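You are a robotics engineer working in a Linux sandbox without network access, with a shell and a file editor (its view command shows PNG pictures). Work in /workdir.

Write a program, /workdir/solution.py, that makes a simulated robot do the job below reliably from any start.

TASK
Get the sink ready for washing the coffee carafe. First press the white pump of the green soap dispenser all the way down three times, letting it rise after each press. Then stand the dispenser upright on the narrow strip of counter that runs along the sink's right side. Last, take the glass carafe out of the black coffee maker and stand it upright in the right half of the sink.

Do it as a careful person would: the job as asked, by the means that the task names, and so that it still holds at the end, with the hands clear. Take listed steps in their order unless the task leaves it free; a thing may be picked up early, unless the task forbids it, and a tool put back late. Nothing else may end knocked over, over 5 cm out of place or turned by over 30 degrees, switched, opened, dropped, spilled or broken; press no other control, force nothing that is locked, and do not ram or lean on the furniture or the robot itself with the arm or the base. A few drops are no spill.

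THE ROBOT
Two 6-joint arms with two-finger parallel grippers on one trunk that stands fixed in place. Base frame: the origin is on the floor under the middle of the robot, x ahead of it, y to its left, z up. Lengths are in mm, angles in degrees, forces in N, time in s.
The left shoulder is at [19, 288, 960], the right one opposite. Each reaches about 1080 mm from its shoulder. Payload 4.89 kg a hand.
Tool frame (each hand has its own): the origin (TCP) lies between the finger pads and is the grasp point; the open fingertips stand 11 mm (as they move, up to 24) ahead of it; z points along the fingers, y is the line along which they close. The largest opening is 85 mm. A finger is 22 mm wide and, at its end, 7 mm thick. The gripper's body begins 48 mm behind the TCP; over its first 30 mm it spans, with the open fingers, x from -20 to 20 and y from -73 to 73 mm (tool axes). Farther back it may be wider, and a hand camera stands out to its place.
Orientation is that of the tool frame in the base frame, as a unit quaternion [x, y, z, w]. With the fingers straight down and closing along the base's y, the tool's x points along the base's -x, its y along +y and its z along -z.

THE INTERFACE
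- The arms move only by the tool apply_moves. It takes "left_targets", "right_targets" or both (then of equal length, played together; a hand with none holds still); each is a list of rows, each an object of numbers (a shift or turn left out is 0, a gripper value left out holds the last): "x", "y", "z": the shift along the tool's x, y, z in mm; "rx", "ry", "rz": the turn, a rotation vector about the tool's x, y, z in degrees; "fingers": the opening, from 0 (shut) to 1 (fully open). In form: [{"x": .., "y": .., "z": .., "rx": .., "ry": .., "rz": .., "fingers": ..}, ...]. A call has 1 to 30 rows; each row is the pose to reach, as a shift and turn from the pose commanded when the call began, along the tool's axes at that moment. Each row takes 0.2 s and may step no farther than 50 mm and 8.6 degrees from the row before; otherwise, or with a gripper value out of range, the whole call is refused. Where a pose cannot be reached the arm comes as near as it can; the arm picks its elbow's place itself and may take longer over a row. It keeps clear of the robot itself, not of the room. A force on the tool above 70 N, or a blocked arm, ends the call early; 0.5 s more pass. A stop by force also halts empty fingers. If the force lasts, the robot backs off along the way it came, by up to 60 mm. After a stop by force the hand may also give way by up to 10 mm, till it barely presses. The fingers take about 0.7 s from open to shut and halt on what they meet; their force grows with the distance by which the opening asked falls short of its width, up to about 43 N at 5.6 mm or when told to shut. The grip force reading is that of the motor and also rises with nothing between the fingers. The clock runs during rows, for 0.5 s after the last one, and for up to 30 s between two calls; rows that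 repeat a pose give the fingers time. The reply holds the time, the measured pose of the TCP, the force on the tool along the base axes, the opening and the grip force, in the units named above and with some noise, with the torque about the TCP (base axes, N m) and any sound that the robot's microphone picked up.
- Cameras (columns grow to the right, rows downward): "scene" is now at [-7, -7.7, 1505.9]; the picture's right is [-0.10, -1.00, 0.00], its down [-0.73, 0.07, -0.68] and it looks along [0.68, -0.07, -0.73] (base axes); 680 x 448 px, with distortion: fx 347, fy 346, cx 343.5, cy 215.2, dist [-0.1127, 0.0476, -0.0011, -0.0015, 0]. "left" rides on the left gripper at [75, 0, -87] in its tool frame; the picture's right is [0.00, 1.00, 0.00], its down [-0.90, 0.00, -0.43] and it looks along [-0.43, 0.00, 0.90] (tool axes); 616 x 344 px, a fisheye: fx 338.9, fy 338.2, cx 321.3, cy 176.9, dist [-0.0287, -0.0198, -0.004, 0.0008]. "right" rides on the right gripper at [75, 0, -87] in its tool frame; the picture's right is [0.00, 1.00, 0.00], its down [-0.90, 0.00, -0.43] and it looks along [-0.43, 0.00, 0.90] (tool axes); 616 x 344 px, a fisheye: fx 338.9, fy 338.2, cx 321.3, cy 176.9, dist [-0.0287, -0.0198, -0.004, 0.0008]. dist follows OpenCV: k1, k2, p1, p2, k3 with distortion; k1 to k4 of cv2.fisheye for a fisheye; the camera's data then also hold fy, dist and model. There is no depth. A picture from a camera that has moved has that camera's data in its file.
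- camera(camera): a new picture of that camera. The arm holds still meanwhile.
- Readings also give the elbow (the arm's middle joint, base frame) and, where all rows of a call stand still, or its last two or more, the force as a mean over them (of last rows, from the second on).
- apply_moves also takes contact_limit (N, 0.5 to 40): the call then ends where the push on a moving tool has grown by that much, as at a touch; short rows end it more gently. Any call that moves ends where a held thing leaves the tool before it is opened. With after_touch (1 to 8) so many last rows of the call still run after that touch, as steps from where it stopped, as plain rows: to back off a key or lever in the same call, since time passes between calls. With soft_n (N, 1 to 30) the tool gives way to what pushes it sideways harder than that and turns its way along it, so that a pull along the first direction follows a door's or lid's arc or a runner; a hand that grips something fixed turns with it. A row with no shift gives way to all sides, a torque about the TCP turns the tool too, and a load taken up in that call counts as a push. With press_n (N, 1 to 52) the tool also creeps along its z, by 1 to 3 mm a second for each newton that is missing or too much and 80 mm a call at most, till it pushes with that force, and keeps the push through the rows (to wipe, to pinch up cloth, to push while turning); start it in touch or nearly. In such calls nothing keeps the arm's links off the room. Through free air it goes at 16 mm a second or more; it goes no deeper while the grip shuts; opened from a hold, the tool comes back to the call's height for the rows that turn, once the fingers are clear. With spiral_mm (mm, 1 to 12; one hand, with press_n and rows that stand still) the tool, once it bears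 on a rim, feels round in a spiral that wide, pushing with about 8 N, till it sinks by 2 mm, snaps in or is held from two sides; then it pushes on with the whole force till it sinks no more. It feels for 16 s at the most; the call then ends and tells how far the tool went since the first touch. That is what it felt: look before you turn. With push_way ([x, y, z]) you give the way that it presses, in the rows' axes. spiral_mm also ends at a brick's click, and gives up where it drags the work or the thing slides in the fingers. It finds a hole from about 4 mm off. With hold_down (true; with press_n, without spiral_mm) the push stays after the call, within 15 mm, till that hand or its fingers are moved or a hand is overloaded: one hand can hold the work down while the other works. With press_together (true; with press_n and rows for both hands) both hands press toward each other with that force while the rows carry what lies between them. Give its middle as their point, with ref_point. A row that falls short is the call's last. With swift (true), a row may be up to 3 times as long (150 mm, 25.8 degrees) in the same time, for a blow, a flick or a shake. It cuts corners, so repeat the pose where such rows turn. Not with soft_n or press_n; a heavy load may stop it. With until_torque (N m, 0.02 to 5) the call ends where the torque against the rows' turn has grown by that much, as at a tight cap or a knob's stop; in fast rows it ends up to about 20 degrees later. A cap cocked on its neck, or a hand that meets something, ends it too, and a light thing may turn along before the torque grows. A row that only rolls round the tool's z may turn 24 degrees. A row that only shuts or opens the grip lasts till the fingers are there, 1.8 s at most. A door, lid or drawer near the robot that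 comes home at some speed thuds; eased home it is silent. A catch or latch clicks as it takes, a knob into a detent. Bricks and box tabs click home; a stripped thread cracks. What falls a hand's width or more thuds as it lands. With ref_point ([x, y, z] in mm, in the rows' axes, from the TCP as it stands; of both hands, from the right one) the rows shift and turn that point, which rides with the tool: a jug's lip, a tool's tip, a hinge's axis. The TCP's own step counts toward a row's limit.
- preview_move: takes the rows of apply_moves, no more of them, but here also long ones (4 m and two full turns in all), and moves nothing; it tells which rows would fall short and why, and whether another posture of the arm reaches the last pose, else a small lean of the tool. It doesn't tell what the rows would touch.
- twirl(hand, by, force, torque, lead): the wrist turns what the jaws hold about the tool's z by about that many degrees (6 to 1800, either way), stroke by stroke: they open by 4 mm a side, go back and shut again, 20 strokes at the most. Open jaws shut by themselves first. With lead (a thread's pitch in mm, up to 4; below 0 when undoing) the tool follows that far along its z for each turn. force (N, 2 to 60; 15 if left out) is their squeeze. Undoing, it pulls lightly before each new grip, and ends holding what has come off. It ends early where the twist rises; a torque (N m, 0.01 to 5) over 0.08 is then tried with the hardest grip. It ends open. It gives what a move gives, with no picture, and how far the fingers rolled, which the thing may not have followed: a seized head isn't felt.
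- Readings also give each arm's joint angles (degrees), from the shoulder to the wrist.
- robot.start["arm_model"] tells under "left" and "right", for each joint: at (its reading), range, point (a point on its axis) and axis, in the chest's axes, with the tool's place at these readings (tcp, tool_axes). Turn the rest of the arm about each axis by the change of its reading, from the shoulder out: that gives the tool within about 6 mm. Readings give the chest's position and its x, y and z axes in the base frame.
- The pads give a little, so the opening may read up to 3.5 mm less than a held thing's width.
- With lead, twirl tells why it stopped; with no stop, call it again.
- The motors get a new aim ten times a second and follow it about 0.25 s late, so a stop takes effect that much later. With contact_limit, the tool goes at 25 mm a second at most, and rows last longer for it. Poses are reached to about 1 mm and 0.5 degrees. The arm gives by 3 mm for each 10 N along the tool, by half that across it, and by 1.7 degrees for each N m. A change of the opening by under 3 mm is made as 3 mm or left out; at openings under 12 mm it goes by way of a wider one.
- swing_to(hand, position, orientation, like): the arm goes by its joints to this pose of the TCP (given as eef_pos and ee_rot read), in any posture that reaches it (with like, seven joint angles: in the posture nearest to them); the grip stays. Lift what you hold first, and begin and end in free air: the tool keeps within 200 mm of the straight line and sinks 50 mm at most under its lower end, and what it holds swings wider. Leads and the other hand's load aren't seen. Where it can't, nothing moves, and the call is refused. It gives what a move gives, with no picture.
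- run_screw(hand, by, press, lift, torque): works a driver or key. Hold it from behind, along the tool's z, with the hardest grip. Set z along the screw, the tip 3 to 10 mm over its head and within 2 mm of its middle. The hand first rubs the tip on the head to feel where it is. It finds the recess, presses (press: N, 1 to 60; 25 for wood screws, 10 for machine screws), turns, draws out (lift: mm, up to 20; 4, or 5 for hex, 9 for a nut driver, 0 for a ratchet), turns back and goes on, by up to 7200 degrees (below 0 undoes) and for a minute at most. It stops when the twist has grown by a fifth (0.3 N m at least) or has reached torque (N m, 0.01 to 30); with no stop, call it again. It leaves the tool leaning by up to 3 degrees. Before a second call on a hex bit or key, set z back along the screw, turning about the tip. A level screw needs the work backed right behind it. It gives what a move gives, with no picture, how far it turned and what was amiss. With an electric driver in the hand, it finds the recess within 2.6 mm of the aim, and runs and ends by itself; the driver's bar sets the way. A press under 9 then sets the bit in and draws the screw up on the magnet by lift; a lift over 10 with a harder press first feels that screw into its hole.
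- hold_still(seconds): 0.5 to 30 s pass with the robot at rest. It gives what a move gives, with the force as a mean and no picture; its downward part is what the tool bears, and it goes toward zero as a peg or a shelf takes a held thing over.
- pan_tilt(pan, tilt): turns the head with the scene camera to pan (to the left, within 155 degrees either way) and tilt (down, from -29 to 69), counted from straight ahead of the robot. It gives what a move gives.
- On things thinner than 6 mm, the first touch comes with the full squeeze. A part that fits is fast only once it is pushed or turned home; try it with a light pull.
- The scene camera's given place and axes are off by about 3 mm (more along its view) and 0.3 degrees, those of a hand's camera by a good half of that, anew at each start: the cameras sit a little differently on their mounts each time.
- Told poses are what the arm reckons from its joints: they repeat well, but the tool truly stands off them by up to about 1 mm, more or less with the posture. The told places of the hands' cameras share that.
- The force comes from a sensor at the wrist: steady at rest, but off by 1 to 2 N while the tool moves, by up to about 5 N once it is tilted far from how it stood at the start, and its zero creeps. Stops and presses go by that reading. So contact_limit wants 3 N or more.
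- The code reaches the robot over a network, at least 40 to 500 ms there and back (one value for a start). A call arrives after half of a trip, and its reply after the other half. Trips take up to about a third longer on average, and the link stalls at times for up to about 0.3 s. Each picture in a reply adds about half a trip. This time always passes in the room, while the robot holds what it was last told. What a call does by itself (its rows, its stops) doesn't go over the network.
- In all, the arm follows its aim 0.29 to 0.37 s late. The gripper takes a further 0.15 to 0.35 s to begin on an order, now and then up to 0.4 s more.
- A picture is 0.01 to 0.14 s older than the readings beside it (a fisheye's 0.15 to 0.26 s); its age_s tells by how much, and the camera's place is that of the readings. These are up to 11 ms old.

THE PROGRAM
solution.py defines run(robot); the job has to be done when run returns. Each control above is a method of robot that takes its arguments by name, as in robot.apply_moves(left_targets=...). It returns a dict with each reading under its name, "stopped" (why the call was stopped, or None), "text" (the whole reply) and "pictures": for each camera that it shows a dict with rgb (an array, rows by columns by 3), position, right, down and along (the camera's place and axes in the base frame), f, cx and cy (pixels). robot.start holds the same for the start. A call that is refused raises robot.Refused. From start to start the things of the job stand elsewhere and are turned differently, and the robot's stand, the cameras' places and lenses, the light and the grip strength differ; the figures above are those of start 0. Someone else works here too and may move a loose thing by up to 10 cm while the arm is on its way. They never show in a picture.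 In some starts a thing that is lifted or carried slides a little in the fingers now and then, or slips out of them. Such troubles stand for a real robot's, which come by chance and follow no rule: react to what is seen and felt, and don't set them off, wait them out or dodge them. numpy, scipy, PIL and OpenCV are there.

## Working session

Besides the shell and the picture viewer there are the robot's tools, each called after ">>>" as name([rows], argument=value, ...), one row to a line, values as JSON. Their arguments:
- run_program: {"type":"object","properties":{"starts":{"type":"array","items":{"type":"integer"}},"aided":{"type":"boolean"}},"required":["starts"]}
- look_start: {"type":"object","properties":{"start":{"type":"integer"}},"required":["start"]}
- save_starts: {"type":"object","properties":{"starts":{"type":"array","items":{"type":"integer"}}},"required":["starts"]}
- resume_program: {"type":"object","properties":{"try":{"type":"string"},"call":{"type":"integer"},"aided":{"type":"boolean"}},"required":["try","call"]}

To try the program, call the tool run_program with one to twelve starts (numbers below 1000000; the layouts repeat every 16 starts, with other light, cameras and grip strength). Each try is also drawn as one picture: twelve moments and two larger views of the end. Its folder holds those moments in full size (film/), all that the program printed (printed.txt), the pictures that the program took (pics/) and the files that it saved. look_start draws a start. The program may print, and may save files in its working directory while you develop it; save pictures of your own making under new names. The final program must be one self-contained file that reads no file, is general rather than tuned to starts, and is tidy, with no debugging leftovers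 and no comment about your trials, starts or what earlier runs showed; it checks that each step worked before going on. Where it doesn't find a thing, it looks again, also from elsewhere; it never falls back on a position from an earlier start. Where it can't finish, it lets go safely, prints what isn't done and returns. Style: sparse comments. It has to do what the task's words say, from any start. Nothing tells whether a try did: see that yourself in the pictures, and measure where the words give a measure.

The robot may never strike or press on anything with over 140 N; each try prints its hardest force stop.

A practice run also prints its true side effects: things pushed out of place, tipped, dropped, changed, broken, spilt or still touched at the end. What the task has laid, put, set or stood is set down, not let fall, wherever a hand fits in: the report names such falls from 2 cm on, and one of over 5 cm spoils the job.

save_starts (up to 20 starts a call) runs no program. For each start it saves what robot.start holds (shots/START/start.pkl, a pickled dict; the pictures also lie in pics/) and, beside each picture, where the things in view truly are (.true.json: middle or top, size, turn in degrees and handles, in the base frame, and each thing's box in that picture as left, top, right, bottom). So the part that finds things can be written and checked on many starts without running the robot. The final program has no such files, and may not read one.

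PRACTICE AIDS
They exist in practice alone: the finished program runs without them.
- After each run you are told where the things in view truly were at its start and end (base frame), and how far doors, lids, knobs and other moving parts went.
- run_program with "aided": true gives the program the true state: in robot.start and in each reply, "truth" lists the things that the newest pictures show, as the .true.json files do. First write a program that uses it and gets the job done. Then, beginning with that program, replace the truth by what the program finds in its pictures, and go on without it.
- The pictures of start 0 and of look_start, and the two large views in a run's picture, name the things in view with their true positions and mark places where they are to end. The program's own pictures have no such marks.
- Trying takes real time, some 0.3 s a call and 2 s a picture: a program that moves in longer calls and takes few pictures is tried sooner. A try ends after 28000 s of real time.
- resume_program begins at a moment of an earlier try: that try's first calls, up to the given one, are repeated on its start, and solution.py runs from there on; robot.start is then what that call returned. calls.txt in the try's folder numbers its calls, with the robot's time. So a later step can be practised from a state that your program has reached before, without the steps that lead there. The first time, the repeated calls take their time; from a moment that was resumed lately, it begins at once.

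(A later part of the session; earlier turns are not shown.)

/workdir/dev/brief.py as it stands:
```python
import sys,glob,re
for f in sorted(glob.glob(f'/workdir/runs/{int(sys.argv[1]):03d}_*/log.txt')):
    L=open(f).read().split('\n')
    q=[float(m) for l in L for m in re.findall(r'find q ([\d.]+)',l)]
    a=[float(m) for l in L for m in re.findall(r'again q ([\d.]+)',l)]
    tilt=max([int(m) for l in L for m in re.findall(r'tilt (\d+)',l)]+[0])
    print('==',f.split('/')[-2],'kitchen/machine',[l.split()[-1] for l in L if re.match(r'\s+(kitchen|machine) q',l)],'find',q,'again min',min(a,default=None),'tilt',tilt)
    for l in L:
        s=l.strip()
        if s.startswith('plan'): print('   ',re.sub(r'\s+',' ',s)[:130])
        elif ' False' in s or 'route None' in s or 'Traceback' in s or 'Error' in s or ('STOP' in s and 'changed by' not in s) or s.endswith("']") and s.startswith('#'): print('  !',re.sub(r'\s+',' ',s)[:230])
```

```bash
cd /workdir/dev; ls -la; wc -l p*.py; python brief.py 8
```

```text
total 212
drwxr-xr-x 2 agent agent  4096 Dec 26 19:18 .
drwxr-xr-x 7 agent agent  4096 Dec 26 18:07 ..
-rw-r--r-- 1 agent agent  3537 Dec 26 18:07 base.py
-rw-r--r-- 1 agent agent   838 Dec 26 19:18 brief.py
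-rwxr-xr-x 1 agent agent   140 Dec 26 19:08 build.sh
-rw-r--r-- 1 agent agent   966 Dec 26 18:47 cal.py
-rw-r--r-- 1 agent agent   529 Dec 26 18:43 dbg.py
-rw-r--r-- 1 agent agent  2539 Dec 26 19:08 dev.py
-rw-r--r-- 1 agent agent  1365 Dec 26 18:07 ex1.py
-rw-r--r-- 1 agent agent  1981 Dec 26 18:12 ex2.py
-rw-r--r-- 1 agent agent  1543 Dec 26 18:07 move0.py
-rw-r--r-- 1 agent agent  2510 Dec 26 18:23 p1_geom.py
-rw-r--r-- 1 agent agent 12187 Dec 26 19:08 p2_plan.py
-rw-r--r-- 1 agent agent 15513 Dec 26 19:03 p3_see.py
-rw-r--r-- 1 agent agent 11643 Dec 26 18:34 p4_aided.py
-rw-r--r-- 1 agent agent 19221 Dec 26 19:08 p4_job.py
-rw-r--r-- 1 agent agent 19221 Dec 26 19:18 p4_job.v1
-rw-r--r-- 1 agent agent  4538 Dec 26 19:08 p5_debug.py
-rw-r--r-- 1 agent agent  1449 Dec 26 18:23 plantest.py
-rw-r--r-- 1 agent agent   492 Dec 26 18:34 sheet.py
-rw-r--r-- 1 agent agent   401 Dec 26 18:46 t1.py
-rw-r--r-- 1 agent agent  1347 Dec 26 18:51 t10.py
-rw-r--r-- 1 agent agent   251 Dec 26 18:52 t11.py
-rw-r--r-- 1 agent agent  1130 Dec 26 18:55 t12.py
-rw-r--r-- 1 agent agent   395 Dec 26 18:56 t13.py
-rw-r--r-- 1 agent agent   756 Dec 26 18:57 t14.py
-rw-r--r-- 1 agent agent   981 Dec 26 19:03 t15.py
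-rw-r--r-- 1 agent agent  1152 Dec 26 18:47 t2.py
-rw-r--r-- 1 agent agent  1230 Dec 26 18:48 t3.py
-rw-r--r-- 1 agent agent   731 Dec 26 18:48 t4.py
-rw-r--r-- 1 agent agent   554 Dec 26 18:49 t5.py
-rw-r--r-- 1 agent agent  1441 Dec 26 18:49 t6.py
-rw-r--r-- 1 agent agent   266 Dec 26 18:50 t7.py
-rw-r--r-- 1 agent agent  1109 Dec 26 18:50 t8.py
-rw-r--r-- 1 agent agent   217 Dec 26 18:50 t9.py
-rw-r--r-- 1 agent agent  2474 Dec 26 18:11 util.py
  100 p1_geom.py
  251 p2_plan.py
  317 p3_see.py
  230 p4_aided.py
  440 p4_job.py
   79 p5_debug.py
   26 plantest.py
 1443 total
== 008_start16 kitchen/machine ['0.83', '0.75', '0.71'] find [1.0, 0.79, 0.88, 0.63, 0.61, 0.82] again min 0.53 tilt 1
    plan lean 40 at [ -8.5 -7.2 140.4] goal [110. -3. 910.] yaw -60.0 merit 48.0 63.0 way gap 26 slack 29 (0.8s)
    plan lean 45 at [92.5 -0. 75.5] goal [100. 224. 760.] yaw 140.0 merit 32.0 32.0 way gap 19 slack 23 (1.2s)
== 008_start17 kitchen/machine ['0.73', '0.70', '0.64'] find [1.0, 0.95, 0.73, 0.71, 0.77, 0.63] again min 0.62 tilt 4
    plan lean 30 at [ -1.8 0. 141.1] goal [110. -3. 910.] yaw 10.0 merit 35.0 48.0 way gap 26 slack 9 (0.8s)
    plan lean 40 at [92.2 -0. 75.8] goal [120. 205. 760.] yaw 150.0 merit 23.0 33.0 way gap 20 slack 20 (0.9s)
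== 008_start18 kitchen/machine ['0.78', '0.77', '0.80'] find [0.99, 0.96, 0.93, 0.68, 0.82, 0.83] again min 0.72 tilt 7
    plan lean 5 at [ 0.2 -0. 139.6] goal [110. -3. 910.] yaw 80.0 merit 66.0 51.0 way gap 26 slack 57 (1.0s)
    plan lean 45 at [92.5 -0. 75.5] goal [ 60. 224. 760.] yaw 120.0 merit 29.0 35.0 way gap 13 slack 10 (1.8s)
== 008_start19 kitchen/machine ['0.68', '0.86', '0.85'] find [1.0, 0.97, 0.98, 0.65, 0.79, 0.76] again min 0.59 tilt 7
    plan lean 5 at [ -0.2 0. 139.6] goal [110. -3. 910.] yaw -20.0 merit 40.0 57.0 way gap 26 slack 57 (1.0s)
    plan lean 45 at [92.5 -0. 75.5] goal [ 60. 224. 760.] yaw 120.0 merit 28.0 35.0 way gap 17 slack 9 (1.6s)
== 008_start21 kitchen/machine ['0.80', '0.67', '0.85'] find [0.75, 0.93, 0.88, 0.67, 0.82, 0.91] again min 0.61 tilt 1
    plan lean 0 at [ 0. -0. 138.7] goal [110. -3. 910.] yaw 140.0 merit 27.0 53.0 way gap 25 slack 50 (0.8s)
    plan lean 50 at [92.8 -0. 75.2] goal [ 80. 224. 760.] yaw 130.0 merit 30.0 30.0 way gap 12 slack 7 (1.7s)
== 008_start22 kitchen/machine ['0.62', '0.76', '0.72'] find [0.98, 0.91, 0.91, 0.69, 0.81, 0.93] again min 0.71 tilt 1
    plan lean 5 at [ 0.2 -0. 139.6] goal [110. -3. 910.] yaw 120.0 merit 75.0 65.0 way gap 26 slack 54 (0.9s)
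    plan lean 45 at [92.5 -0. 75.5] goal [ 60. 224. 760.] yaw 120.0 merit 31.0 35.0 way gap 14 slack 10 (2.0s)
== 008_start23 kitchen/machine ['0.67', '0.82', '0.79'] find [0.98, 0.84, 0.98, 0.71, 0.82, 0.86] again min 0.36 tilt 1
    plan lean 45 at [ -4.5 -12.5 139.8] goal [110. -3. 910.] yaw -30.0 merit 41.0 54.0 way gap 26 slack 34 (1.0s)
    plan lean 45 at [92.5 -0. 75.5] goal [ 60. 224. 760.] yaw 120.0 merit 32.0 35.0 way gap 21 slack 12 (1.6s)
== 008_start24 kitchen/machine ['0.60', '0.72', '0.75'] find [0.98, 0.79, 0.91, 0.7, 0.82, 0.95] again min 0.59 tilt 3
    plan lean 5 at [ 0.2 -0. 139.6] goal [110. -3. 910.] yaw 100.0 merit 44.0 54.0 way gap 26 slack 63 (1.0s)
    plan lean 40 at [92.2 -0. 75.8] goal [ 60. 224. 760.] yaw 120.0 merit 27.0 50.0 way gap 18 slack 13 (2.0s)
```

```bash
cd /workdir/dev; cat p1_geom.py p2_plan.py
```

```text
"""Pump the soap three times, stand the dispenser beside the sink, stand the carafe in the sink.

Lengths are in mm and angles in degrees. A pose is a 4x4 matrix in the base frame.
"""
import itertools

import cv2
import numpy as np
from scipy.spatial.transform import Rotation

UP = np.array([0.0, 0.0, 1.0])


# ---------------------------------------------------------------- poses

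def pose(at=(0, 0, 0), turn=(0, 0, 0)):
    """Poses from places and rotation vectors."""
    at, turn = np.broadcast_arrays(np.asarray(at, float), np.asarray(turn, float))
    T = np.zeros(at.shape[:-1] + (4, 4))
    axes = Rotation.from_rotvec(np.radians(turn).reshape(-1, 3)).as_matrix()
    T[..., :3, :3] = axes.reshape(at.shape[:-1] + (3, 3))
    T[..., :3, 3] = at
    T[..., 3, 3] = 1
    return T


def vec(x, y, z):
    return np.stack(np.broadcast_arrays(x, y, z), -1).astype(float)


def upright(x, y, z, yaw=0.0):
    return pose(vec(x, y, z), vec(0, 0, yaw))


def leaning(azimuth, lean, roll=0.0):
    """Fingers leaning from straight down toward the azimuth; at roll 0 the camera trails."""
    return (pose(turn=vec(0, 0, azimuth)) @ pose(turn=vec(0, 180 - np.asarray(lean), 0))
            @ pose(turn=vec(0, 0, roll)))


def place(T):
    return T[..., :3, 3]


def yaw_of(T):
    return np.degrees(np.arctan2(T[..., 1, 0], T[..., 0, 0]))


def tilt_of(T):
    return np.degrees(np.arccos(np.clip(T[..., 2, 2], -1, 1)))


def turn_of(T):
    turn = Rotation.from_matrix(T[..., :3, :3].reshape(-1, 3, 3)).as_rotvec(degrees=True)
    return turn.reshape(T.shape[:-2] + (3,))


def inverse(T):
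    return np.linalg.inv(T)


def carry(T, points):
    return np.asarray(points, float) @ np.swapaxes(T[..., :3, :3], -1, -2) + T[..., None, :3, 3]


def raised(T, height):
    return pose(vec(0, 0, height)) @ T


def backed(T, distance):
    return T @ pose(vec(0, 0, -np.asarray(distance)))


def between(A, B, fractions):
    D = inverse(A) @ B
    f = np.asarray(fractions, float)[:, None]
    return A[..., None, :, :] @ pose(place(D)[..., None, :] * f, turn_of(D)[..., None, :] * f)


def norm(v):
    return np.sqrt(np.einsum("...i,...i", v, v))


def dot(a, b):
    return np.einsum("...i,...i", a, b)


def apart(A, B):
    D = inverse(A) @ B
    return norm(place(D)), norm(turn_of(D))


def grid(*ranges):
    return np.array(list(itertools.product(*ranges)), float).T


def ring(rx, ry, z, n=24):
    a = np.linspace(0, 2 * np.pi, n, endpoint=False)
    return vec(rx * np.cos(a), ry * np.sin(a), z)


# ---------------------------------------------------------------- arm and room models

SIDE = {"left": 1.0, "right": -1.0}
JOINT_RANGE = np.array([[-110, 100], [-60, 105], [6, 150], [-20, 215], [22, 158], [-170, 170]])
HAND_CAMERA = pose((75, 0, -87), (0, -25.4, 0))

# Kitchen frame: origin under the middle of the strip, x toward the wall, y to the left.
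COUNTER, SINK_FLOOR, HOT_PLATE = 910.0, 760.0, 942.0
BASIN_MIDDLE, BASIN_HALF = np.array([58.0, 379.0]), np.array([193.0, 289.0])
KEEP_OUT = [
    ((350, -3000, 0), (900, 3000, 2500)),      # wall
    ((25, -3000, 1355), (400, -90, 2500)),     # wall cupboards
    ((20, 680, 1320), (400, 3000, 2500)),
    ((208, -148, 900), (400, -72, 1210)),      # things along the back
    ((250, -80, 900), (400, 160, 1170)),
    ((270, 360, 900), (400, 700, 1175)),
    ((-130, 545, 700), (20, 700, 1035)),       # cutlery holder and dishes
    ((-190, 690, 900), (400, 1200, 1050)),
    ((90, 690, 900), (400, 1200, 1280)),
]
SPOUT = [((300, 400, 1070), (172, 343, 1092), 22), ((168, 341, 1066), (168, 341, 1090), 22)]


def balls(points, radius):
    points = np.asarray(points, float).reshape(-1, 3)
    return np.column_stack([points, np.full(len(points), float(radius))])


def moved_balls(T, solid):
    return np.column_stack([carry(T, solid[:, :3]), solid[:, 3]])


DISPENSER_BALLS = np.vstack([balls(grid((-16, 16), [0], (24, 50, 80)).T, 25),
                             balls([0, 0, 120], 17), balls(vec([0, 16, 30], 0, 156), 13)])
CARAFE_BALLS = np.vstack([balls(ring(33, 33, 18, 8), 18), balls(ring(34, 34, 42, 8), 24),
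                          balls(ring(30, 30, 93, 7), 18), balls(vec(89, 0, [35, 65, 97]), 9)])


def fingertip(opening):
    return 24.0 - 13.0 * (opening / 85.0) ** 2.2


def hand_balls(opening):
    y, tip = opening / 2, fingertip(opening)
    finger = np.array([[0, y + 1, tip - 11, 11], [0, y + 5, tip - 30, 12], [0, y + 12, tip - 50, 19],
                       [0, y / 2 + 33, -62, 19], [0, 52, -80, 19], [0, 17, -68, 22]])
    return np.vstack([finger, finger * [1, -1, 1, 1],
                      balls(vec(0, 0, np.arange(-120, -280, -30)), 41),
                      balls(vec(-40, 0, [-90, -108]), 20), balls([81, 0, -99], 26), balls([56, 0, -115], 12)])


def solve_arm(hand, T):
    """Joint angles for tool poses, how far each lies inside its range, and balls round the links."""
    mirror = np.array([1, SIDE[hand], 1])
    foot = np.array([60.0, 420.0, 960.0])
    x, z = T[..., :3, 0] * mirror, T[..., :3, 2] * mirror
    wrist = place(T) * mirror - 242 * z - foot
    span = np.maximum(np.hypot(wrist[..., 0], wrist[..., 1]), 140)
    swing = np.arctan2(wrist[..., 1], wrist[..., 0]) + np.arcsin(134 / span)
    out, side = vec(np.cos(swing), np.sin(swing), 0), vec(-np.sin(swing), np.cos(swing), 0)
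    link = np.cross(z, side)
    sine = norm(link) + 1e-9
    link = link / sine[..., None]
    knuckle = wrist - 100 * link
    r, h = dot(knuckle, out), knuckle[..., 2]
    cosine = (r * r + h * h - 425 ** 2 - 392 ** 2) / (2 * 425 * 392)
    bend = np.arccos(np.clip(cosine, -1, 1))
    lift = np.arctan2(r, h) - np.arctan2(392 * np.sin(bend), 425 + 392 * np.cos(bend))
    pitch = np.arctan2(-link[..., 2], dot(link, out))
    q = np.degrees(np.stack([-swing, lift, bend, lift + bend - pitch, np.arctan2(sine, -dot(z, side)),
                             np.arctan2(dot(np.cross(link, x), z), -dot(link, x))], -1))
    slack = np.minimum(q - JOINT_RANGE[:, 0], JOINT_RANGE[:, 1] - q).min(-1)
    slack = slack - 200 * np.maximum(cosine - 1, 0)
    elbow = 425 * (np.sin(lift)[..., None] * out + np.cos(lift)[..., None] * UP)
    forearm_end = knuckle + 127 * side
    limbs = [(knuckle - 20 * link, wrist - 35 * link, 3, 43), (knuckle + 40 * side, forearm_end + 20 * side, 4, 43),
             (elbow - 7 * side, forearm_end, 8, 47), (elbow - 150 * side, elbow - 15 * side, 3, 64),
             (-138 * side, elbow - 138 * side, 6, 62)]
    centres = [a + (b - a) * f for a, b, n, _ in limbs for f in np.linspace(0, 1, n)]
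    radii = np.array([radius for _, _, n, radius in limbs for _ in range(n)], float)
    return q, slack, (np.stack(centres, -2) + foot) * mirror, radii


def arm_balls(hand, T, opening):
    _, _, centres, radii = solve_arm(hand, T)
    return np.vstack([moved_balls(T, hand_balls(opening)), np.column_stack([centres, radii])])


def corner_gap(*gaps):
    outside = np.sqrt(sum(np.maximum(g, 0) ** 2 for g in gaps))
    return outside + np.minimum(np.maximum.reduce(gaps), 0)


def box_gap(P, low, high):
    return corner_gap(*(np.maximum(low[i] - P[..., i], P[..., i] - high[i]) for i in range(3)))


def rod_gap(P, a, b, radius):
    a, d = np.asarray(a, P.dtype), np.subtract(b, a).astype(P.dtype)
    f = np.clip((P - a) @ d / (d @ d), 0, 1)
    return norm(P - a - f[..., None] * d) - radius


def basin_gap(P):
    """Level distance of kitchen points from the basin's walls, positive inside."""
    d = np.abs(P[..., :2] - BASIN_MIDDLE.astype(P.dtype)) - (BASIN_HALF - 55).astype(P.dtype)
    return 55 - corner_gap(d[..., 0], d[..., 1]) - 0.14 * np.clip(COUNTER - P[..., 2], 0, 150)


def kitchen_gap(P):
    x, y, z = P[..., 0], P[..., 1], P[..., 2]
    beside = np.minimum(corner_gap(-187 - x, -84 - y), 38 - x)
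    gap = corner_gap(np.maximum(beside, basin_gap(P)), z - COUNTER - 3)
    gap = np.minimum(gap, z - SINK_FLOOR)
    for low, high in KEEP_OUT:
        gap = np.minimum(gap, box_gap(P, low, high))
    for rod in SPOUT:
        gap = np.minimum(gap, rod_gap(P, *rod))
    return gap


def machine_gap(P):
    """The coffee maker's frame lies under the hot plate's middle, x to its front."""
    x, y, z = P[..., 0], P[..., 1], P[..., 2]
    plan = corner_gap(np.maximum(x - 15, -80 - x), np.abs(y) - 13) - 62
    gap = corner_gap(plan, np.maximum(np.minimum(z - 32, 160 - z), z - 262))
    return np.minimum(gap, box_gap(P, (-142, -75, 0), (-62, 75, 250)))


class Room:
    """What an arm has to keep clear of."""

    def __init__(self):
        self.kitchen = None
        self.machine = None
        self.things = {}

    def gap(self, P, ignore=()):
        P = P.astype(np.float32)
        gap = rod_gap(P, (-40, 0, 700), (-40, 0, 1540), 95)
        for frame, distance in ((self.kitchen, kitchen_gap), (self.machine, machine_gap)):
            if frame is not None:
                gap = np.minimum(gap, distance(carry(inverse(frame), P).astype(np.float32)))
        for name, solid in self.things.items():
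            if name not in ignore:
                centres = solid[:, :3].astype(np.float32)
                squares = dot(P, P)[..., None] - 2 * P @ centres.T + dot(centres, centres)
                gap = np.minimum(gap, (np.sqrt(np.abs(squares)) - solid[:, 3].astype(np.float32)).min(-1))
        return gap

    def clearance(self, hand, T, opening, load=None, ignore=()):
        """For tool poses: the arm's least gap to the room, and the joints' slack."""
        _, slack, centres, radii = solve_arm(hand, T)
        own = hand_balls(opening) if load is None else np.vstack([hand_balls(opening), load])
        gap = np.full(slack.shape, -100.0)
        live = slack > -25
        P = np.concatenate([carry(T[live], own[:, :3]), centres[live]], -2)
        gap[live] = (self.gap(P, (hand, *ignore)) - np.r_[own[:, 3], radii]).min(-1, initial=500)
        return gap, slack

    def merit(self, hand, poses, opening, load=None, ignore=(), enough=30):
        """Above zero where all of the poses can be taken; higher is roomier."""
        worst = np.inf
        for T in poses:
            gap, slack = self.clearance(hand, T, opening, load, ignore)
            worst = np.minimum(worst, np.minimum(np.minimum(gap, 1.5 * slack), enough))
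        return worst

    def route(self, hand, start, goal, opening, load=None, ignore=()):
        """Tool poses from start to goal round the room's things, or None. The tool turns
        only about the vertical on the way if start and goal allow that."""
        rng = np.random.default_rng(0)
        straight = between(start, goal, [0.25, 0.5, 0.75])
        ends = self.clearance(hand, np.array([start, goal]), opening, load, ignore)[0]
        least = np.minimum([ends[0] - 1, 0, 0, ends[1] - 1], 0)

        def paths(offsets):
            vias = pose(turn=vec(0, 0, offsets[..., 3])) @ straight
            vias[..., :3, 3] = place(straight) + offsets[..., :3]
            first, last = (np.broadcast_to(T, (len(vias), 1, 4, 4)) for T in (start, goal))
            return np.concatenate([first, vias, last], 1)

        def rate(corners, samples):
            T = between(corners[:, :-1], corners[:, 1:], np.linspace(0, 1, samples + 1)[1:])
            gap, slack = self.clearance(hand, T, opening, load, ignore)
            roll = solve_arm(hand, np.concatenate([corners[:, :1], T.reshape(len(T), -1, 4, 4)], 1))[0][..., 5]
            wraps = np.abs(np.diff(roll, axis=1)).max(1) > 120
            distance, angle = apart(corners[:, :-1], corners[:, 1:])
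            tight = np.maximum(45 - gap, 0) ** 2 / 4 + 60 * np.maximum(6 - gap, 0) + 3 * np.maximum(8 - slack, 0) ** 2
            leg = np.hypot(distance, 3 * angle)
            cost = (tight.mean(-1) * (leg + 30)).sum(1) / 60 + leg.sum(1) + 1e5 * wraps
            free = (gap.min(-1) > least).all(1) & (slack.min((1, 2)) > -4) & ~wraps
            return cost, free, free & (tight.max((1, 2)) < 25)

        best = np.zeros((3, 4))
        if rate(paths(best[None]), 16)[2][0]:
            return [goal]
        spread = np.array([70, 70, 70, 25.0])
        for _ in range(3):
            for scale in (1.5, 1.0, 0.7, 0.5, 0.35, 0.25, 0.15, 0.1):
                noise = rng.normal(size=(60, 3, 4)) * (rng.random((60, 3, 1)) < 0.6)
                noise += rng.normal(size=(60, 1, 4)) * (rng.random((60, 1, 4)) < 0.4)
                offsets = np.concatenate([best[None], best + noise * spread * scale])
                best = offsets[rate(paths(offsets), 8)[0].argmin()]
            if rate(paths(best[None]), 24)[1][0]:
                return list(paths(best[None])[0, 1:])
            spread = spread * [1.3, 1.3, 1.3, 2.5]
        return None


# ---------------------------------------------------------------- grips

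PUMP_TOP, PUMP_TRAVEL = 165.0, 13.0
COLLAR_WIDTH, HANDLE_WIDTH = 30.0, 13.0
HEAD_OUTLINE = np.array([(-10, 8), (-7.5, 11), (4, 11), (22, 7.5), (38, 5)])


def collar_grips():
    """Tool poses in the dispenser's frame, their lean, and the gap they leave to pump and shoulder."""
    azimuth, lean, roll, back = grid(range(0, 360, 10), range(0, 61, 5), (0, 180), (0, 5))
    keep = (lean >= 40) | (back == 0)
    azimuth, lean, roll, back = azimuth[keep], lean[keep], roll[keep], back[keep]
    tip = fingertip(COLLAR_WIDTH)
    behind = back + 11 * np.maximum(1 - lean / 30, 0)
    corner = vec(-behind * np.cos(np.radians(azimuth)), -behind * np.sin(np.radians(azimuth)), 116)
    G = pose(corner) @ leaning(azimuth, lean) @ pose((-11, 0, -tip)) @ pose(turn=vec(0, 0, roll))
    x = np.linspace(-10, 38, 15)
    y = np.interp(x, *HEAD_OUTLINE.T)
    head = np.vstack([vec(x, s * y, z) for s in (1, -1) for z in (154, 160, 165)] + [[37, 0, 148]])
    P = np.abs(carry(inverse(G), head)) * [1, 1, 0] + carry(inverse(G), head) * UP
    side = COLLAR_WIDTH / 2 - P[..., 1]
    pads = corner_gap(P[..., 0] - 11, side, P[..., 2] - tip)
    links = corner_gap(P[..., 0] - 19, side, P[..., 2] - tip + 38)
    palm = corner_gap(P[..., 0] - 20, P[..., 2] + 46)
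    fit = np.minimum(np.minimum(pads, links), palm).min(-1) - 0.2 * back
    return G[fit > -1], lean[fit > -1], fit[fit > -1]


def handle_grips():
    """Tool poses in the carafe's frame (x toward the handle) and their lean."""
    azimuth, lean, roll = grid((180,), range(25, 61, 5), (0, 180))
    return pose((89, 0, 72)) @ leaning(azimuth, lean, roll) @ pose((0, 0, -5)), lean


def pump_touches():
    """Tool poses, seen from the point that the shut fingers' lowest edge touches, and their lean."""
    azimuth, lean, roll = grid(range(0, 360, 15), range(0, 56, 5), (0, 180))
    edge = np.where(lean > 0, 11.0, 0.0)
    return leaning(azimuth, lean) @ pose(vec(-edge, 0, -fingertip(0))) @ pose(turn=vec(0, 0, roll)), lean
```

```bash
cd /workdir/dev; cat p3_see.py
```

```text
# ---------------------------------------------------------------- seeing

LIGHT, GREEN = 0, 1


class View:
    """A picture with its camera, its lightness and greenness, and what the robot hides in it."""

    def __init__(self, picture, shift=0.0):
        self.picture = picture
        self.position = np.asarray(picture["position"], float) + shift
        self.axes = np.array([picture[k] for k in ("right", "down", "along")], float)
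        rgb = cv2.GaussianBlur(picture["rgb"].astype(np.float32), (0, 0), 0.6)
        r, g, b = np.moveaxis(rgb, -1, 0)
        self.layers = [np.log(rgb.mean(-1) + 15), 3 * (g - (r + b) / 2) / (r + g + b + 30)]
        self.hidden = np.zeros(rgb.shape[:2], np.uint8)
        self.slopes = {}

    def project(self, P):
        x, y, z = np.moveaxis((P - self.position) @ self.axes.T, -1, 0)
        k = self.picture["dist"]
        if self.picture["model"] == "fisheye":
            r = np.hypot(x, y) + 1e-9
            t = np.arctan2(r, z)
            s = t * t
            gain = t * (1 + s * (k[0] + s * (k[1] + s * (k[2] + s * k[3])))) / r
            x, y, ahead = x * gain, y * gain, t < 1.2
        else:
            x, y = x / np.maximum(z, 1), y / np.maximum(z, 1)
            s = x * x + y * y
            gain = 1 + s * (k[0] + s * (k[1] + s * k[4]))
            x, y = (x * gain + 2 * k[2] * x * y + k[3] * (s + 2 * x * x),
                    y * gain + 2 * k[3] * x * y + k[2] * (s + 2 * y * y))
            ahead = (z > 1) & (s < 2.6)
        pixels = np.stack([self.picture["f"] * x + self.picture["cx"],
                           self.picture["fy"] * y + self.picture["cy"]], -1)
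        return np.where(ahead[..., None], pixels, -1e3)

    def hide_hull(self, P):
        pixels = self.project(P)
        pixels = pixels[pixels[:, 0] > -1e3]
        if len(pixels) > 2:
            cv2.fillConvexPoly(self.hidden, cv2.convexHull(pixels.astype(np.int32)), 1)

    def hide_fingers(self, tool, opening):
        y, tip = opening / 2 - 1, fingertip(opening)
        for x, ys, zs in ((12, (y, y + 10), (tip - 38, tip + 1)), (12, (y, y + 16), (tip - 38, tip - 18)),
                          (20, (y, y + 34), (-60, tip - 36))):
            for side in (1, -1):
                self.hide_hull(carry(tool, grid((-x, x), ys, zs).T * [1, side, 1]))

    def hide_balls(self, solid):
        across = ring(1, 1, 0, 10) @ self.axes
        for ball in solid:
            self.hide_hull(ball[:3] + ball[3] * across)

    def read(self, image, pixels):
        flat = pixels.reshape(-1, 2).astype(np.float32)
        rows = np.resize(flat, (-(-len(flat) // 512), 512, 2))
        values = cv2.remap(image, rows, None, cv2.INTER_LINEAR)
        return values.reshape(-1, *image.shape[2:])[:len(flat)].reshape(pixels.shape[:-1] + image.shape[2:])

    def shows(self, pixels):
        free = (1 - self.hidden).astype(np.float32)
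        free[:2], free[-2:], free[:, :2], free[:, -2:] = 0, 0, 0, 0
        return self.read(free, pixels) > 0.9

    def step(self, pixels, normals, layer, blur):
        """How much the given layers rise across an edge with these normals."""
        if blur not in self.slopes:
            smooth = [cv2.GaussianBlur(image, (0, 0), blur) for image in self.layers]
            slopes = np.dstack([cv2.Sobel(image, -1, dx, 1 - dx) for image in smooth for dx in (1, 0)])
            self.slopes[blur] = slopes * np.float32(np.hypot(blur, 1.2) * 2.5 / 8)
        slope = self.read(self.slopes[blur], pixels)
        slope = np.where((layer == LIGHT)[..., None], slope[..., :2], slope[..., 2:])
        rise = dot(slope, normals)
        return rise * rise ** 2 / (dot(slope, slope) + 1e-6)

    def edges(self, P, along):
        """Pixels of edge points, and normals toward the edges' left."""
        pixels = self.project(P)
        d = self.project(P + along) - pixels
        return pixels, d[..., ::-1] * [1, -1] / (norm(d)[..., None] + 1e-9)


class Lines:
    """Straight edges, each lighter on its left."""

    def __init__(self, lines, spacing):
        ends = np.array(lines, float)
        counts = (norm(ends[:, 1] - ends[:, 0]) / spacing).astype(int)
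        self.points = np.vstack([np.linspace(a, b, n) for (a, b), n in zip(ends, counts)])
        along = np.repeat(ends[:, 1] - ends[:, 0], counts, 0)
        self.along = along / norm(along)[:, None]

    def outline(self, T, view):
        return self.points, self.along, np.full(len(self.points), LIGHT)


class Shape:
    """Convex parts as (corners, layer, sign of the part against its ground, parts that cover its rim)."""

    def __init__(self, spacing, lowest=-1.0, **parts):
        self.spacing, self.lowest, self.parts = spacing, lowest, parts

    def outline(self, T, view):
        pixels = {name: view.project(carry(T, part[0])).astype(np.float32) for name, part in self.parts.items()}
        hulls = {name: cv2.convexHull(p, returnPoints=False)[:, 0] for name, p in pixels.items()}
        found = [(np.zeros((0, 3)), np.zeros((0, 3)), np.zeros(0, int))]
        for name, (corners, layer, sign, covers) in self.parts.items():
            if not sign or len(hulls[name]) < 3:
                continue
            loop = corners[np.r_[hulls[name], hulls[name][0]]]
            sides = np.diff(loop, axis=0)
            marks = np.r_[0, np.cumsum(norm(sides))]
            at = np.arange(self.spacing / 2, marks[-1], self.spacing)
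            i = np.searchsorted(marks, at) - 1
            along = sides[i] / norm(sides[i])[:, None]
            P = loop[i] + along * (at - marks[i])[:, None]
            keep, seen = P[:, 2] > self.lowest, view.project(carry(T, P))
            for other in covers:
                hull = pixels[other][hulls[other]]
                keep &= np.array([cv2.pointPolygonTest(hull, tuple(p), True) < -2 for p in seen])
            found.append((P[keep], -sign * along[keep], np.full(keep.sum(), layer)))
        return tuple(np.concatenate(column) for column in zip(*found))


def lathe(*profile):
    return np.vstack([ring(*level) for level in profile])


def slab(outline, *heights):
    x, y = np.transpose(outline)
    return np.vstack([vec(x, side * y, z) for side in (1, -1) for z in heights])


KITCHEN_EDGES = [((-188, -70, 874), (-188, 800, 874)), ((30, -83, 882), (-180, -83, 882)),
                 ((41, -1000, 874), (41, -110, 874)), ((210, 95, 912), (-90, 95, 912)),
                 ((-134, 150, 912), (-134, 520, 912)), ((253, 150, 913), (253, 580, 913)),
                 ((-170, 400, 120), (-170, -70, 120)), ((-150, -76, 80), (50, -76, 80)),
                 ((63, -130, 135), (63, -680, 135))]
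KITCHEN = Lines(KITCHEN_EDGES, 20)

PAD_STRIP = np.array([((11.8, 43.6, 6), (11.8, 43.6, -26)), ((11.8, 44, -27.2), (11.8, 48.2, -27.2)),
                      ((11.8, 48.7, -26), (11.8, 48.7, -5))])
OPEN_FINGERS = Lines(np.vstack([PAD_STRIP, PAD_STRIP[:, ::-1] * [1, -1, 1]]), 1)

DISPENSER = Shape(
    3, 62,
    head=(slab(HEAD_OUTLINE, 165, 154.5), LIGHT, 1, ("stem", "collar")),
    stem=(lathe((4, 4, 156), (7, 7, 132)), LIGHT, 0, ()),
    collar=(lathe((16, 16, 117), (16, 16, 130.5), (13, 13, 132.5)), LIGHT, 1, ("head", "stem")),
    body=(lathe((36, 23, 0), (40, 25, 10), (40, 25, 65), (38, 24, 80), (28, 19, 92), (10, 10, 112)),
          GREEN, 1, ("head", "stem", "collar")))

GLASS = lathe((44, 44, 0), (52, 52, 14), (56.5, 56.5, 28), (57.5, 57.5, 38), (53.5, 53.5, 56), (44, 44, 94))
BAND = lathe((47.5, 47.5, 93.5), (47.5, 47.5, 111))
CARAFE = Shape(
    4,
    bar=(lathe((3, 6.5, 30), (3, 6.5, 92)) + [90, 0, 0], LIGHT, -1, ("bridge",)),
    bridge=(np.vstack([ring(6.5, 4, 0, 12)[:, [2, 0, 1]] + [x, 0, z] for x, z in ((46, 106), (80, 103), (90, 92))]),
            LIGHT, -1, ("bar", "band")),
    band=(BAND, LIGHT, -1, ("bar", "bridge")),
    glass=(GLASS, LIGHT, 1, ("bar", "bridge", "band")))

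MACHINE_PLAN = np.array([(72, 20), (54, 52), (20, 71), (-90, 71), (-131, 62), (-139, 20)])
MACHINE = Shape(
    10,
    top=(slab(MACHINE_PLAN, 252, 240), LIGHT, -1, ("basket", "column")),
    basket=(lathe((63, 63, 164), (64, 64, 220)), LIGHT, -1, ("top", "column", "band")),
    column=(slab([(-62, 71), *MACHINE_PLAN[3:]], 10, 220), LIGHT, -1, ("top", "basket", "base", "glass", "band")),
    base=(slab([(80, 20), (62, 50), *MACHINE_PLAN[2:]], 2, 23), LIGHT, -1, ("column", "glass")),
    band=(BAND + [0, 0, 32], LIGHT, 0, ()),
    glass=(GLASS + [0, 0, 32], LIGHT, 1, ("band", "basket")))


def likeness(view, outline, poses, blur):
    """How well the picture's edges bear out an outline at each of the poses."""
    P, along, layer = outline
    if not len(P):
        return np.zeros(len(poses))
    pixels, normals = view.edges(carry(poses, P), along @ np.swapaxes(poses[:, :3, :3], 1, 2))
    seen = view.shows(pixels)
    rise = np.tanh(view.step(pixels, normals, layer, blur) / 0.3)
    return (rise * seen).sum(1) / np.maximum(seen.sum(1), 0.6 * len(P))


def matches(view, outline, T, reach):
    """For the outline's points in view: the nearest edge's offset in pixels, and its strength."""
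    P, along, layer = outline
    pixels, normals = view.edges(carry(T, P), along @ T[:3, :3].T)
    seen = view.shows(pixels) if len(P) else np.zeros(0, bool)
    if not seen.any():
        return P[seen], normals[seen], np.zeros(0), np.zeros(0)
    P, pixels, normals, layer = P[seen], pixels[seen], normals[seen], layer[seen]
    offsets = np.arange(-reach, reach + 0.1, 0.25)
    rise = view.step(pixels[:, None] + normals[:, None] * offsets[:, None], normals[:, None], layer[:, None], 0.7)
    peak = np.zeros(rise.shape, bool)
    peak[:, 1:-1] = (rise[:, 1:-1] >= rise[:, :-2]) & (rise[:, 1:-1] > rise[:, 2:])
    rise = np.where(peak, np.maximum(rise, 0), 0)
    best = (np.sqrt(rise) * np.exp(-0.5 * (offsets / reach) ** 2)).argmax(1)
    return P, normals, offsets[best], np.tanh((rise[np.arange(len(P)), best] / 0.16) ** 2)


STANDING = (30, 30, 0, 0, 0, 20)


def refine(model, views, T, loose=STANDING, reaches=(8, 5, 4, 3, 2.5, 2.5), pivot=(0, 0, 0)):
    """Fits a pose to the edges; loose tells how far it may shift and turn about the pivot,
    in its own axes. Gives the pose and the share of the outline that was found."""
    loose, change = np.array(loose, float), np.zeros(6)
    free = np.flatnonzero(loose)
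    centre = pose(pivot)

    def moved(c):
        return T @ centre @ pose(c[..., :3], c[..., 3:]) @ inverse(centre)

    for reach in reaches:
        now, nudged = moved(change), moved(change + 0.1 * np.eye(6)[free])
        slopes, offsets, strengths = [], [], []
        for view in views:
            P, normals, offset, strength = matches(view, model.outline(now, view), now, reach)
            shift = view.project(carry(nudged, P)) - view.project(carry(now, P))
            slopes.append(dot(shift, normals).T / 0.1)
            offsets.append(offset)
            strengths.append(strength)
        J, offset, strength = np.vstack(slopes), np.concatenate(offsets), np.concatenate(strengths)
        if len(offset) < 12:
            return T, 0.0
        prior, step = 4 / loose[free] ** 2, np.zeros(len(free))
        for _ in range(5):
            weight = strength / (1 + ((offset - J @ step) / (0.4 * reach)) ** 2)
            step = np.linalg.solve(J.T * weight @ J + np.diag(prior), J.T * weight @ offset - prior * change[free])
        change[free] += step
    return moved(change), float(np.mean(strength * (np.abs(offset - J @ step) < 1.5)))


def search(model, views, groups, blur, apart_by=(25, 25), loose=STANDING):
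    """The best fit from groups of trial poses; the poses of a group look much alike."""
    poses = np.concatenate(groups)
    scores = np.concatenate([sum(likeness(view, model.outline(group[len(group) // 2], view), group, blur)
                                 for view in views) for group in groups])
    fits = []
    for _ in range(8):
        first = poses[scores.argmax()]
        fits.append(refine(model, views, first, loose, reaches=(3 * blur, 2 * blur, 4, 3, 2.5)))
        near = norm(place(poses) - place(first)) < apart_by[0]
        alike = np.einsum("nij,ij->n", poses[:, :3, :3], first[:3, :3]) > 1 + 2 * np.cos(np.radians(apart_by[1]))
        scores[near & alike] = -np.inf
    return refine(model, views, max(fits, key=lambda fit: fit[1])[0], loose, reaches=(3, 2.5, 2.5))



def find_kitchen(views):
    """Tries the places and headings from which a robot might face the sink."""
    x, y, heading = grid(range(-950, -299, 25), range(-900, 501, 25), range(-70, 111, 4))
    poses = inverse(upright(x, y, 0, heading))
    outline = Lines(KITCHEN_EDGES, 70).outline(None, None)
    scores = np.concatenate([sum(likeness(view, outline, part, 7) for view in views)
                             for part in np.array_split(poses, 20)])
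    return search(KITCHEN, views, [poses[np.argsort(-scores)[:600]]], 5, (50, 6), (60, 60, 0, 0, 0, 6))


def find_machine(views, kitchen):
    x, y = grid(range(110, 301, 15), range(-800, -149, 15))
    return search(MACHINE, views, [kitchen @ upright(x, y, COUNTER, yaw) for yaw in range(75, 290, 15)], 3)


def find_standing(model, view, places, spacing):
    """Finds an upright thing at one of the places, then the turn that explains most of its edges."""
    fits = [(None, 0.0)]
    cells = np.round(places / 160)
    for cell in np.unique(cells, axis=0):
        near = places[(cells == cell).all(1)]
        blur = int(np.clip(0.5 * spacing * view.picture["f"] / norm(near.mean(0) + 90 * UP - view.position), 2, 8))
        fits.append(search(model, [view], [pose(near, (0, 0, yaw)) for yaw in range(0, 360, 20)], blur))
    T, quality = max(fits, key=lambda fit: fit[1])
    if not quality:
        return None, 0.0
    turned = T @ upright(0, 0, 0, np.arange(0, 360, 3))
    found = [(matches(view, model.outline(U, view), U, 3)[3] - 0.25).sum() for U in turned]
    return refine(model, [view], turned[np.argmax(found)], reaches=(5, 4, 3, 2.5, 2.5))


def standing_places(kitchen, spacing):
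    """Places on the sink's floor and on the counters."""
    x, y = grid(range(-170, 330, spacing), range(-700, 650, spacing))
    P = np.vstack([vec(x, y, SINK_FLOOR), vec(x, y, COUNTER)])
    borne = (kitchen_gap(P) < 0.5) & (kitchen_gap(P + 20 * UP) > 10)
    return carry(kitchen, P[borne])


def find_dispenser(view, kitchen):
    places = standing_places(kitchen, 4)
    pixels = view.project(places[:, None] + ring(18, 18, 82, 8))
    green = (view.read(view.layers[GREEN], pixels) > 0.3).mean(1)
    return find_standing(DISPENSER, view, places[green > max(0.2, 0.6 * green.max())], 5)


def find_carafe(view, places, spacing):
    """Keeps the places where something light stands under something dark, and tries those."""
    toward = view.position - places
    toward[:, 2] = 0
    front = places + 47 * toward / norm(toward)[:, None]
    side = np.cross(UP, toward) / norm(toward)[:, None]
    across = front[:, None] + side[:, None] * np.array([-22, -11, 0, 11, 22])[:, None]
    glass, band = (view.project(across + z * UP) for z in (76, 102))
    contrast = view.read(view.layers[LIGHT], glass) - view.read(view.layers[LIGHT], band)
    contrast = np.median(contrast * view.shows(glass) * view.shows(band), axis=1)
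    best = np.argsort(-contrast)[:300]
    return find_standing(CARAFE, view, places[best[contrast[best] > 0.25]], spacing)


def find_again(model, view, T):
    x, y = grid(range(-33, 34, 3), range(-33, 34, 3))
    return search(model, [view], [T @ upright(x, y, 0, yaw) for yaw in (-5, 0, 5)], 5, (6, 90), (10, 10, 0, 0, 0, 3))
```

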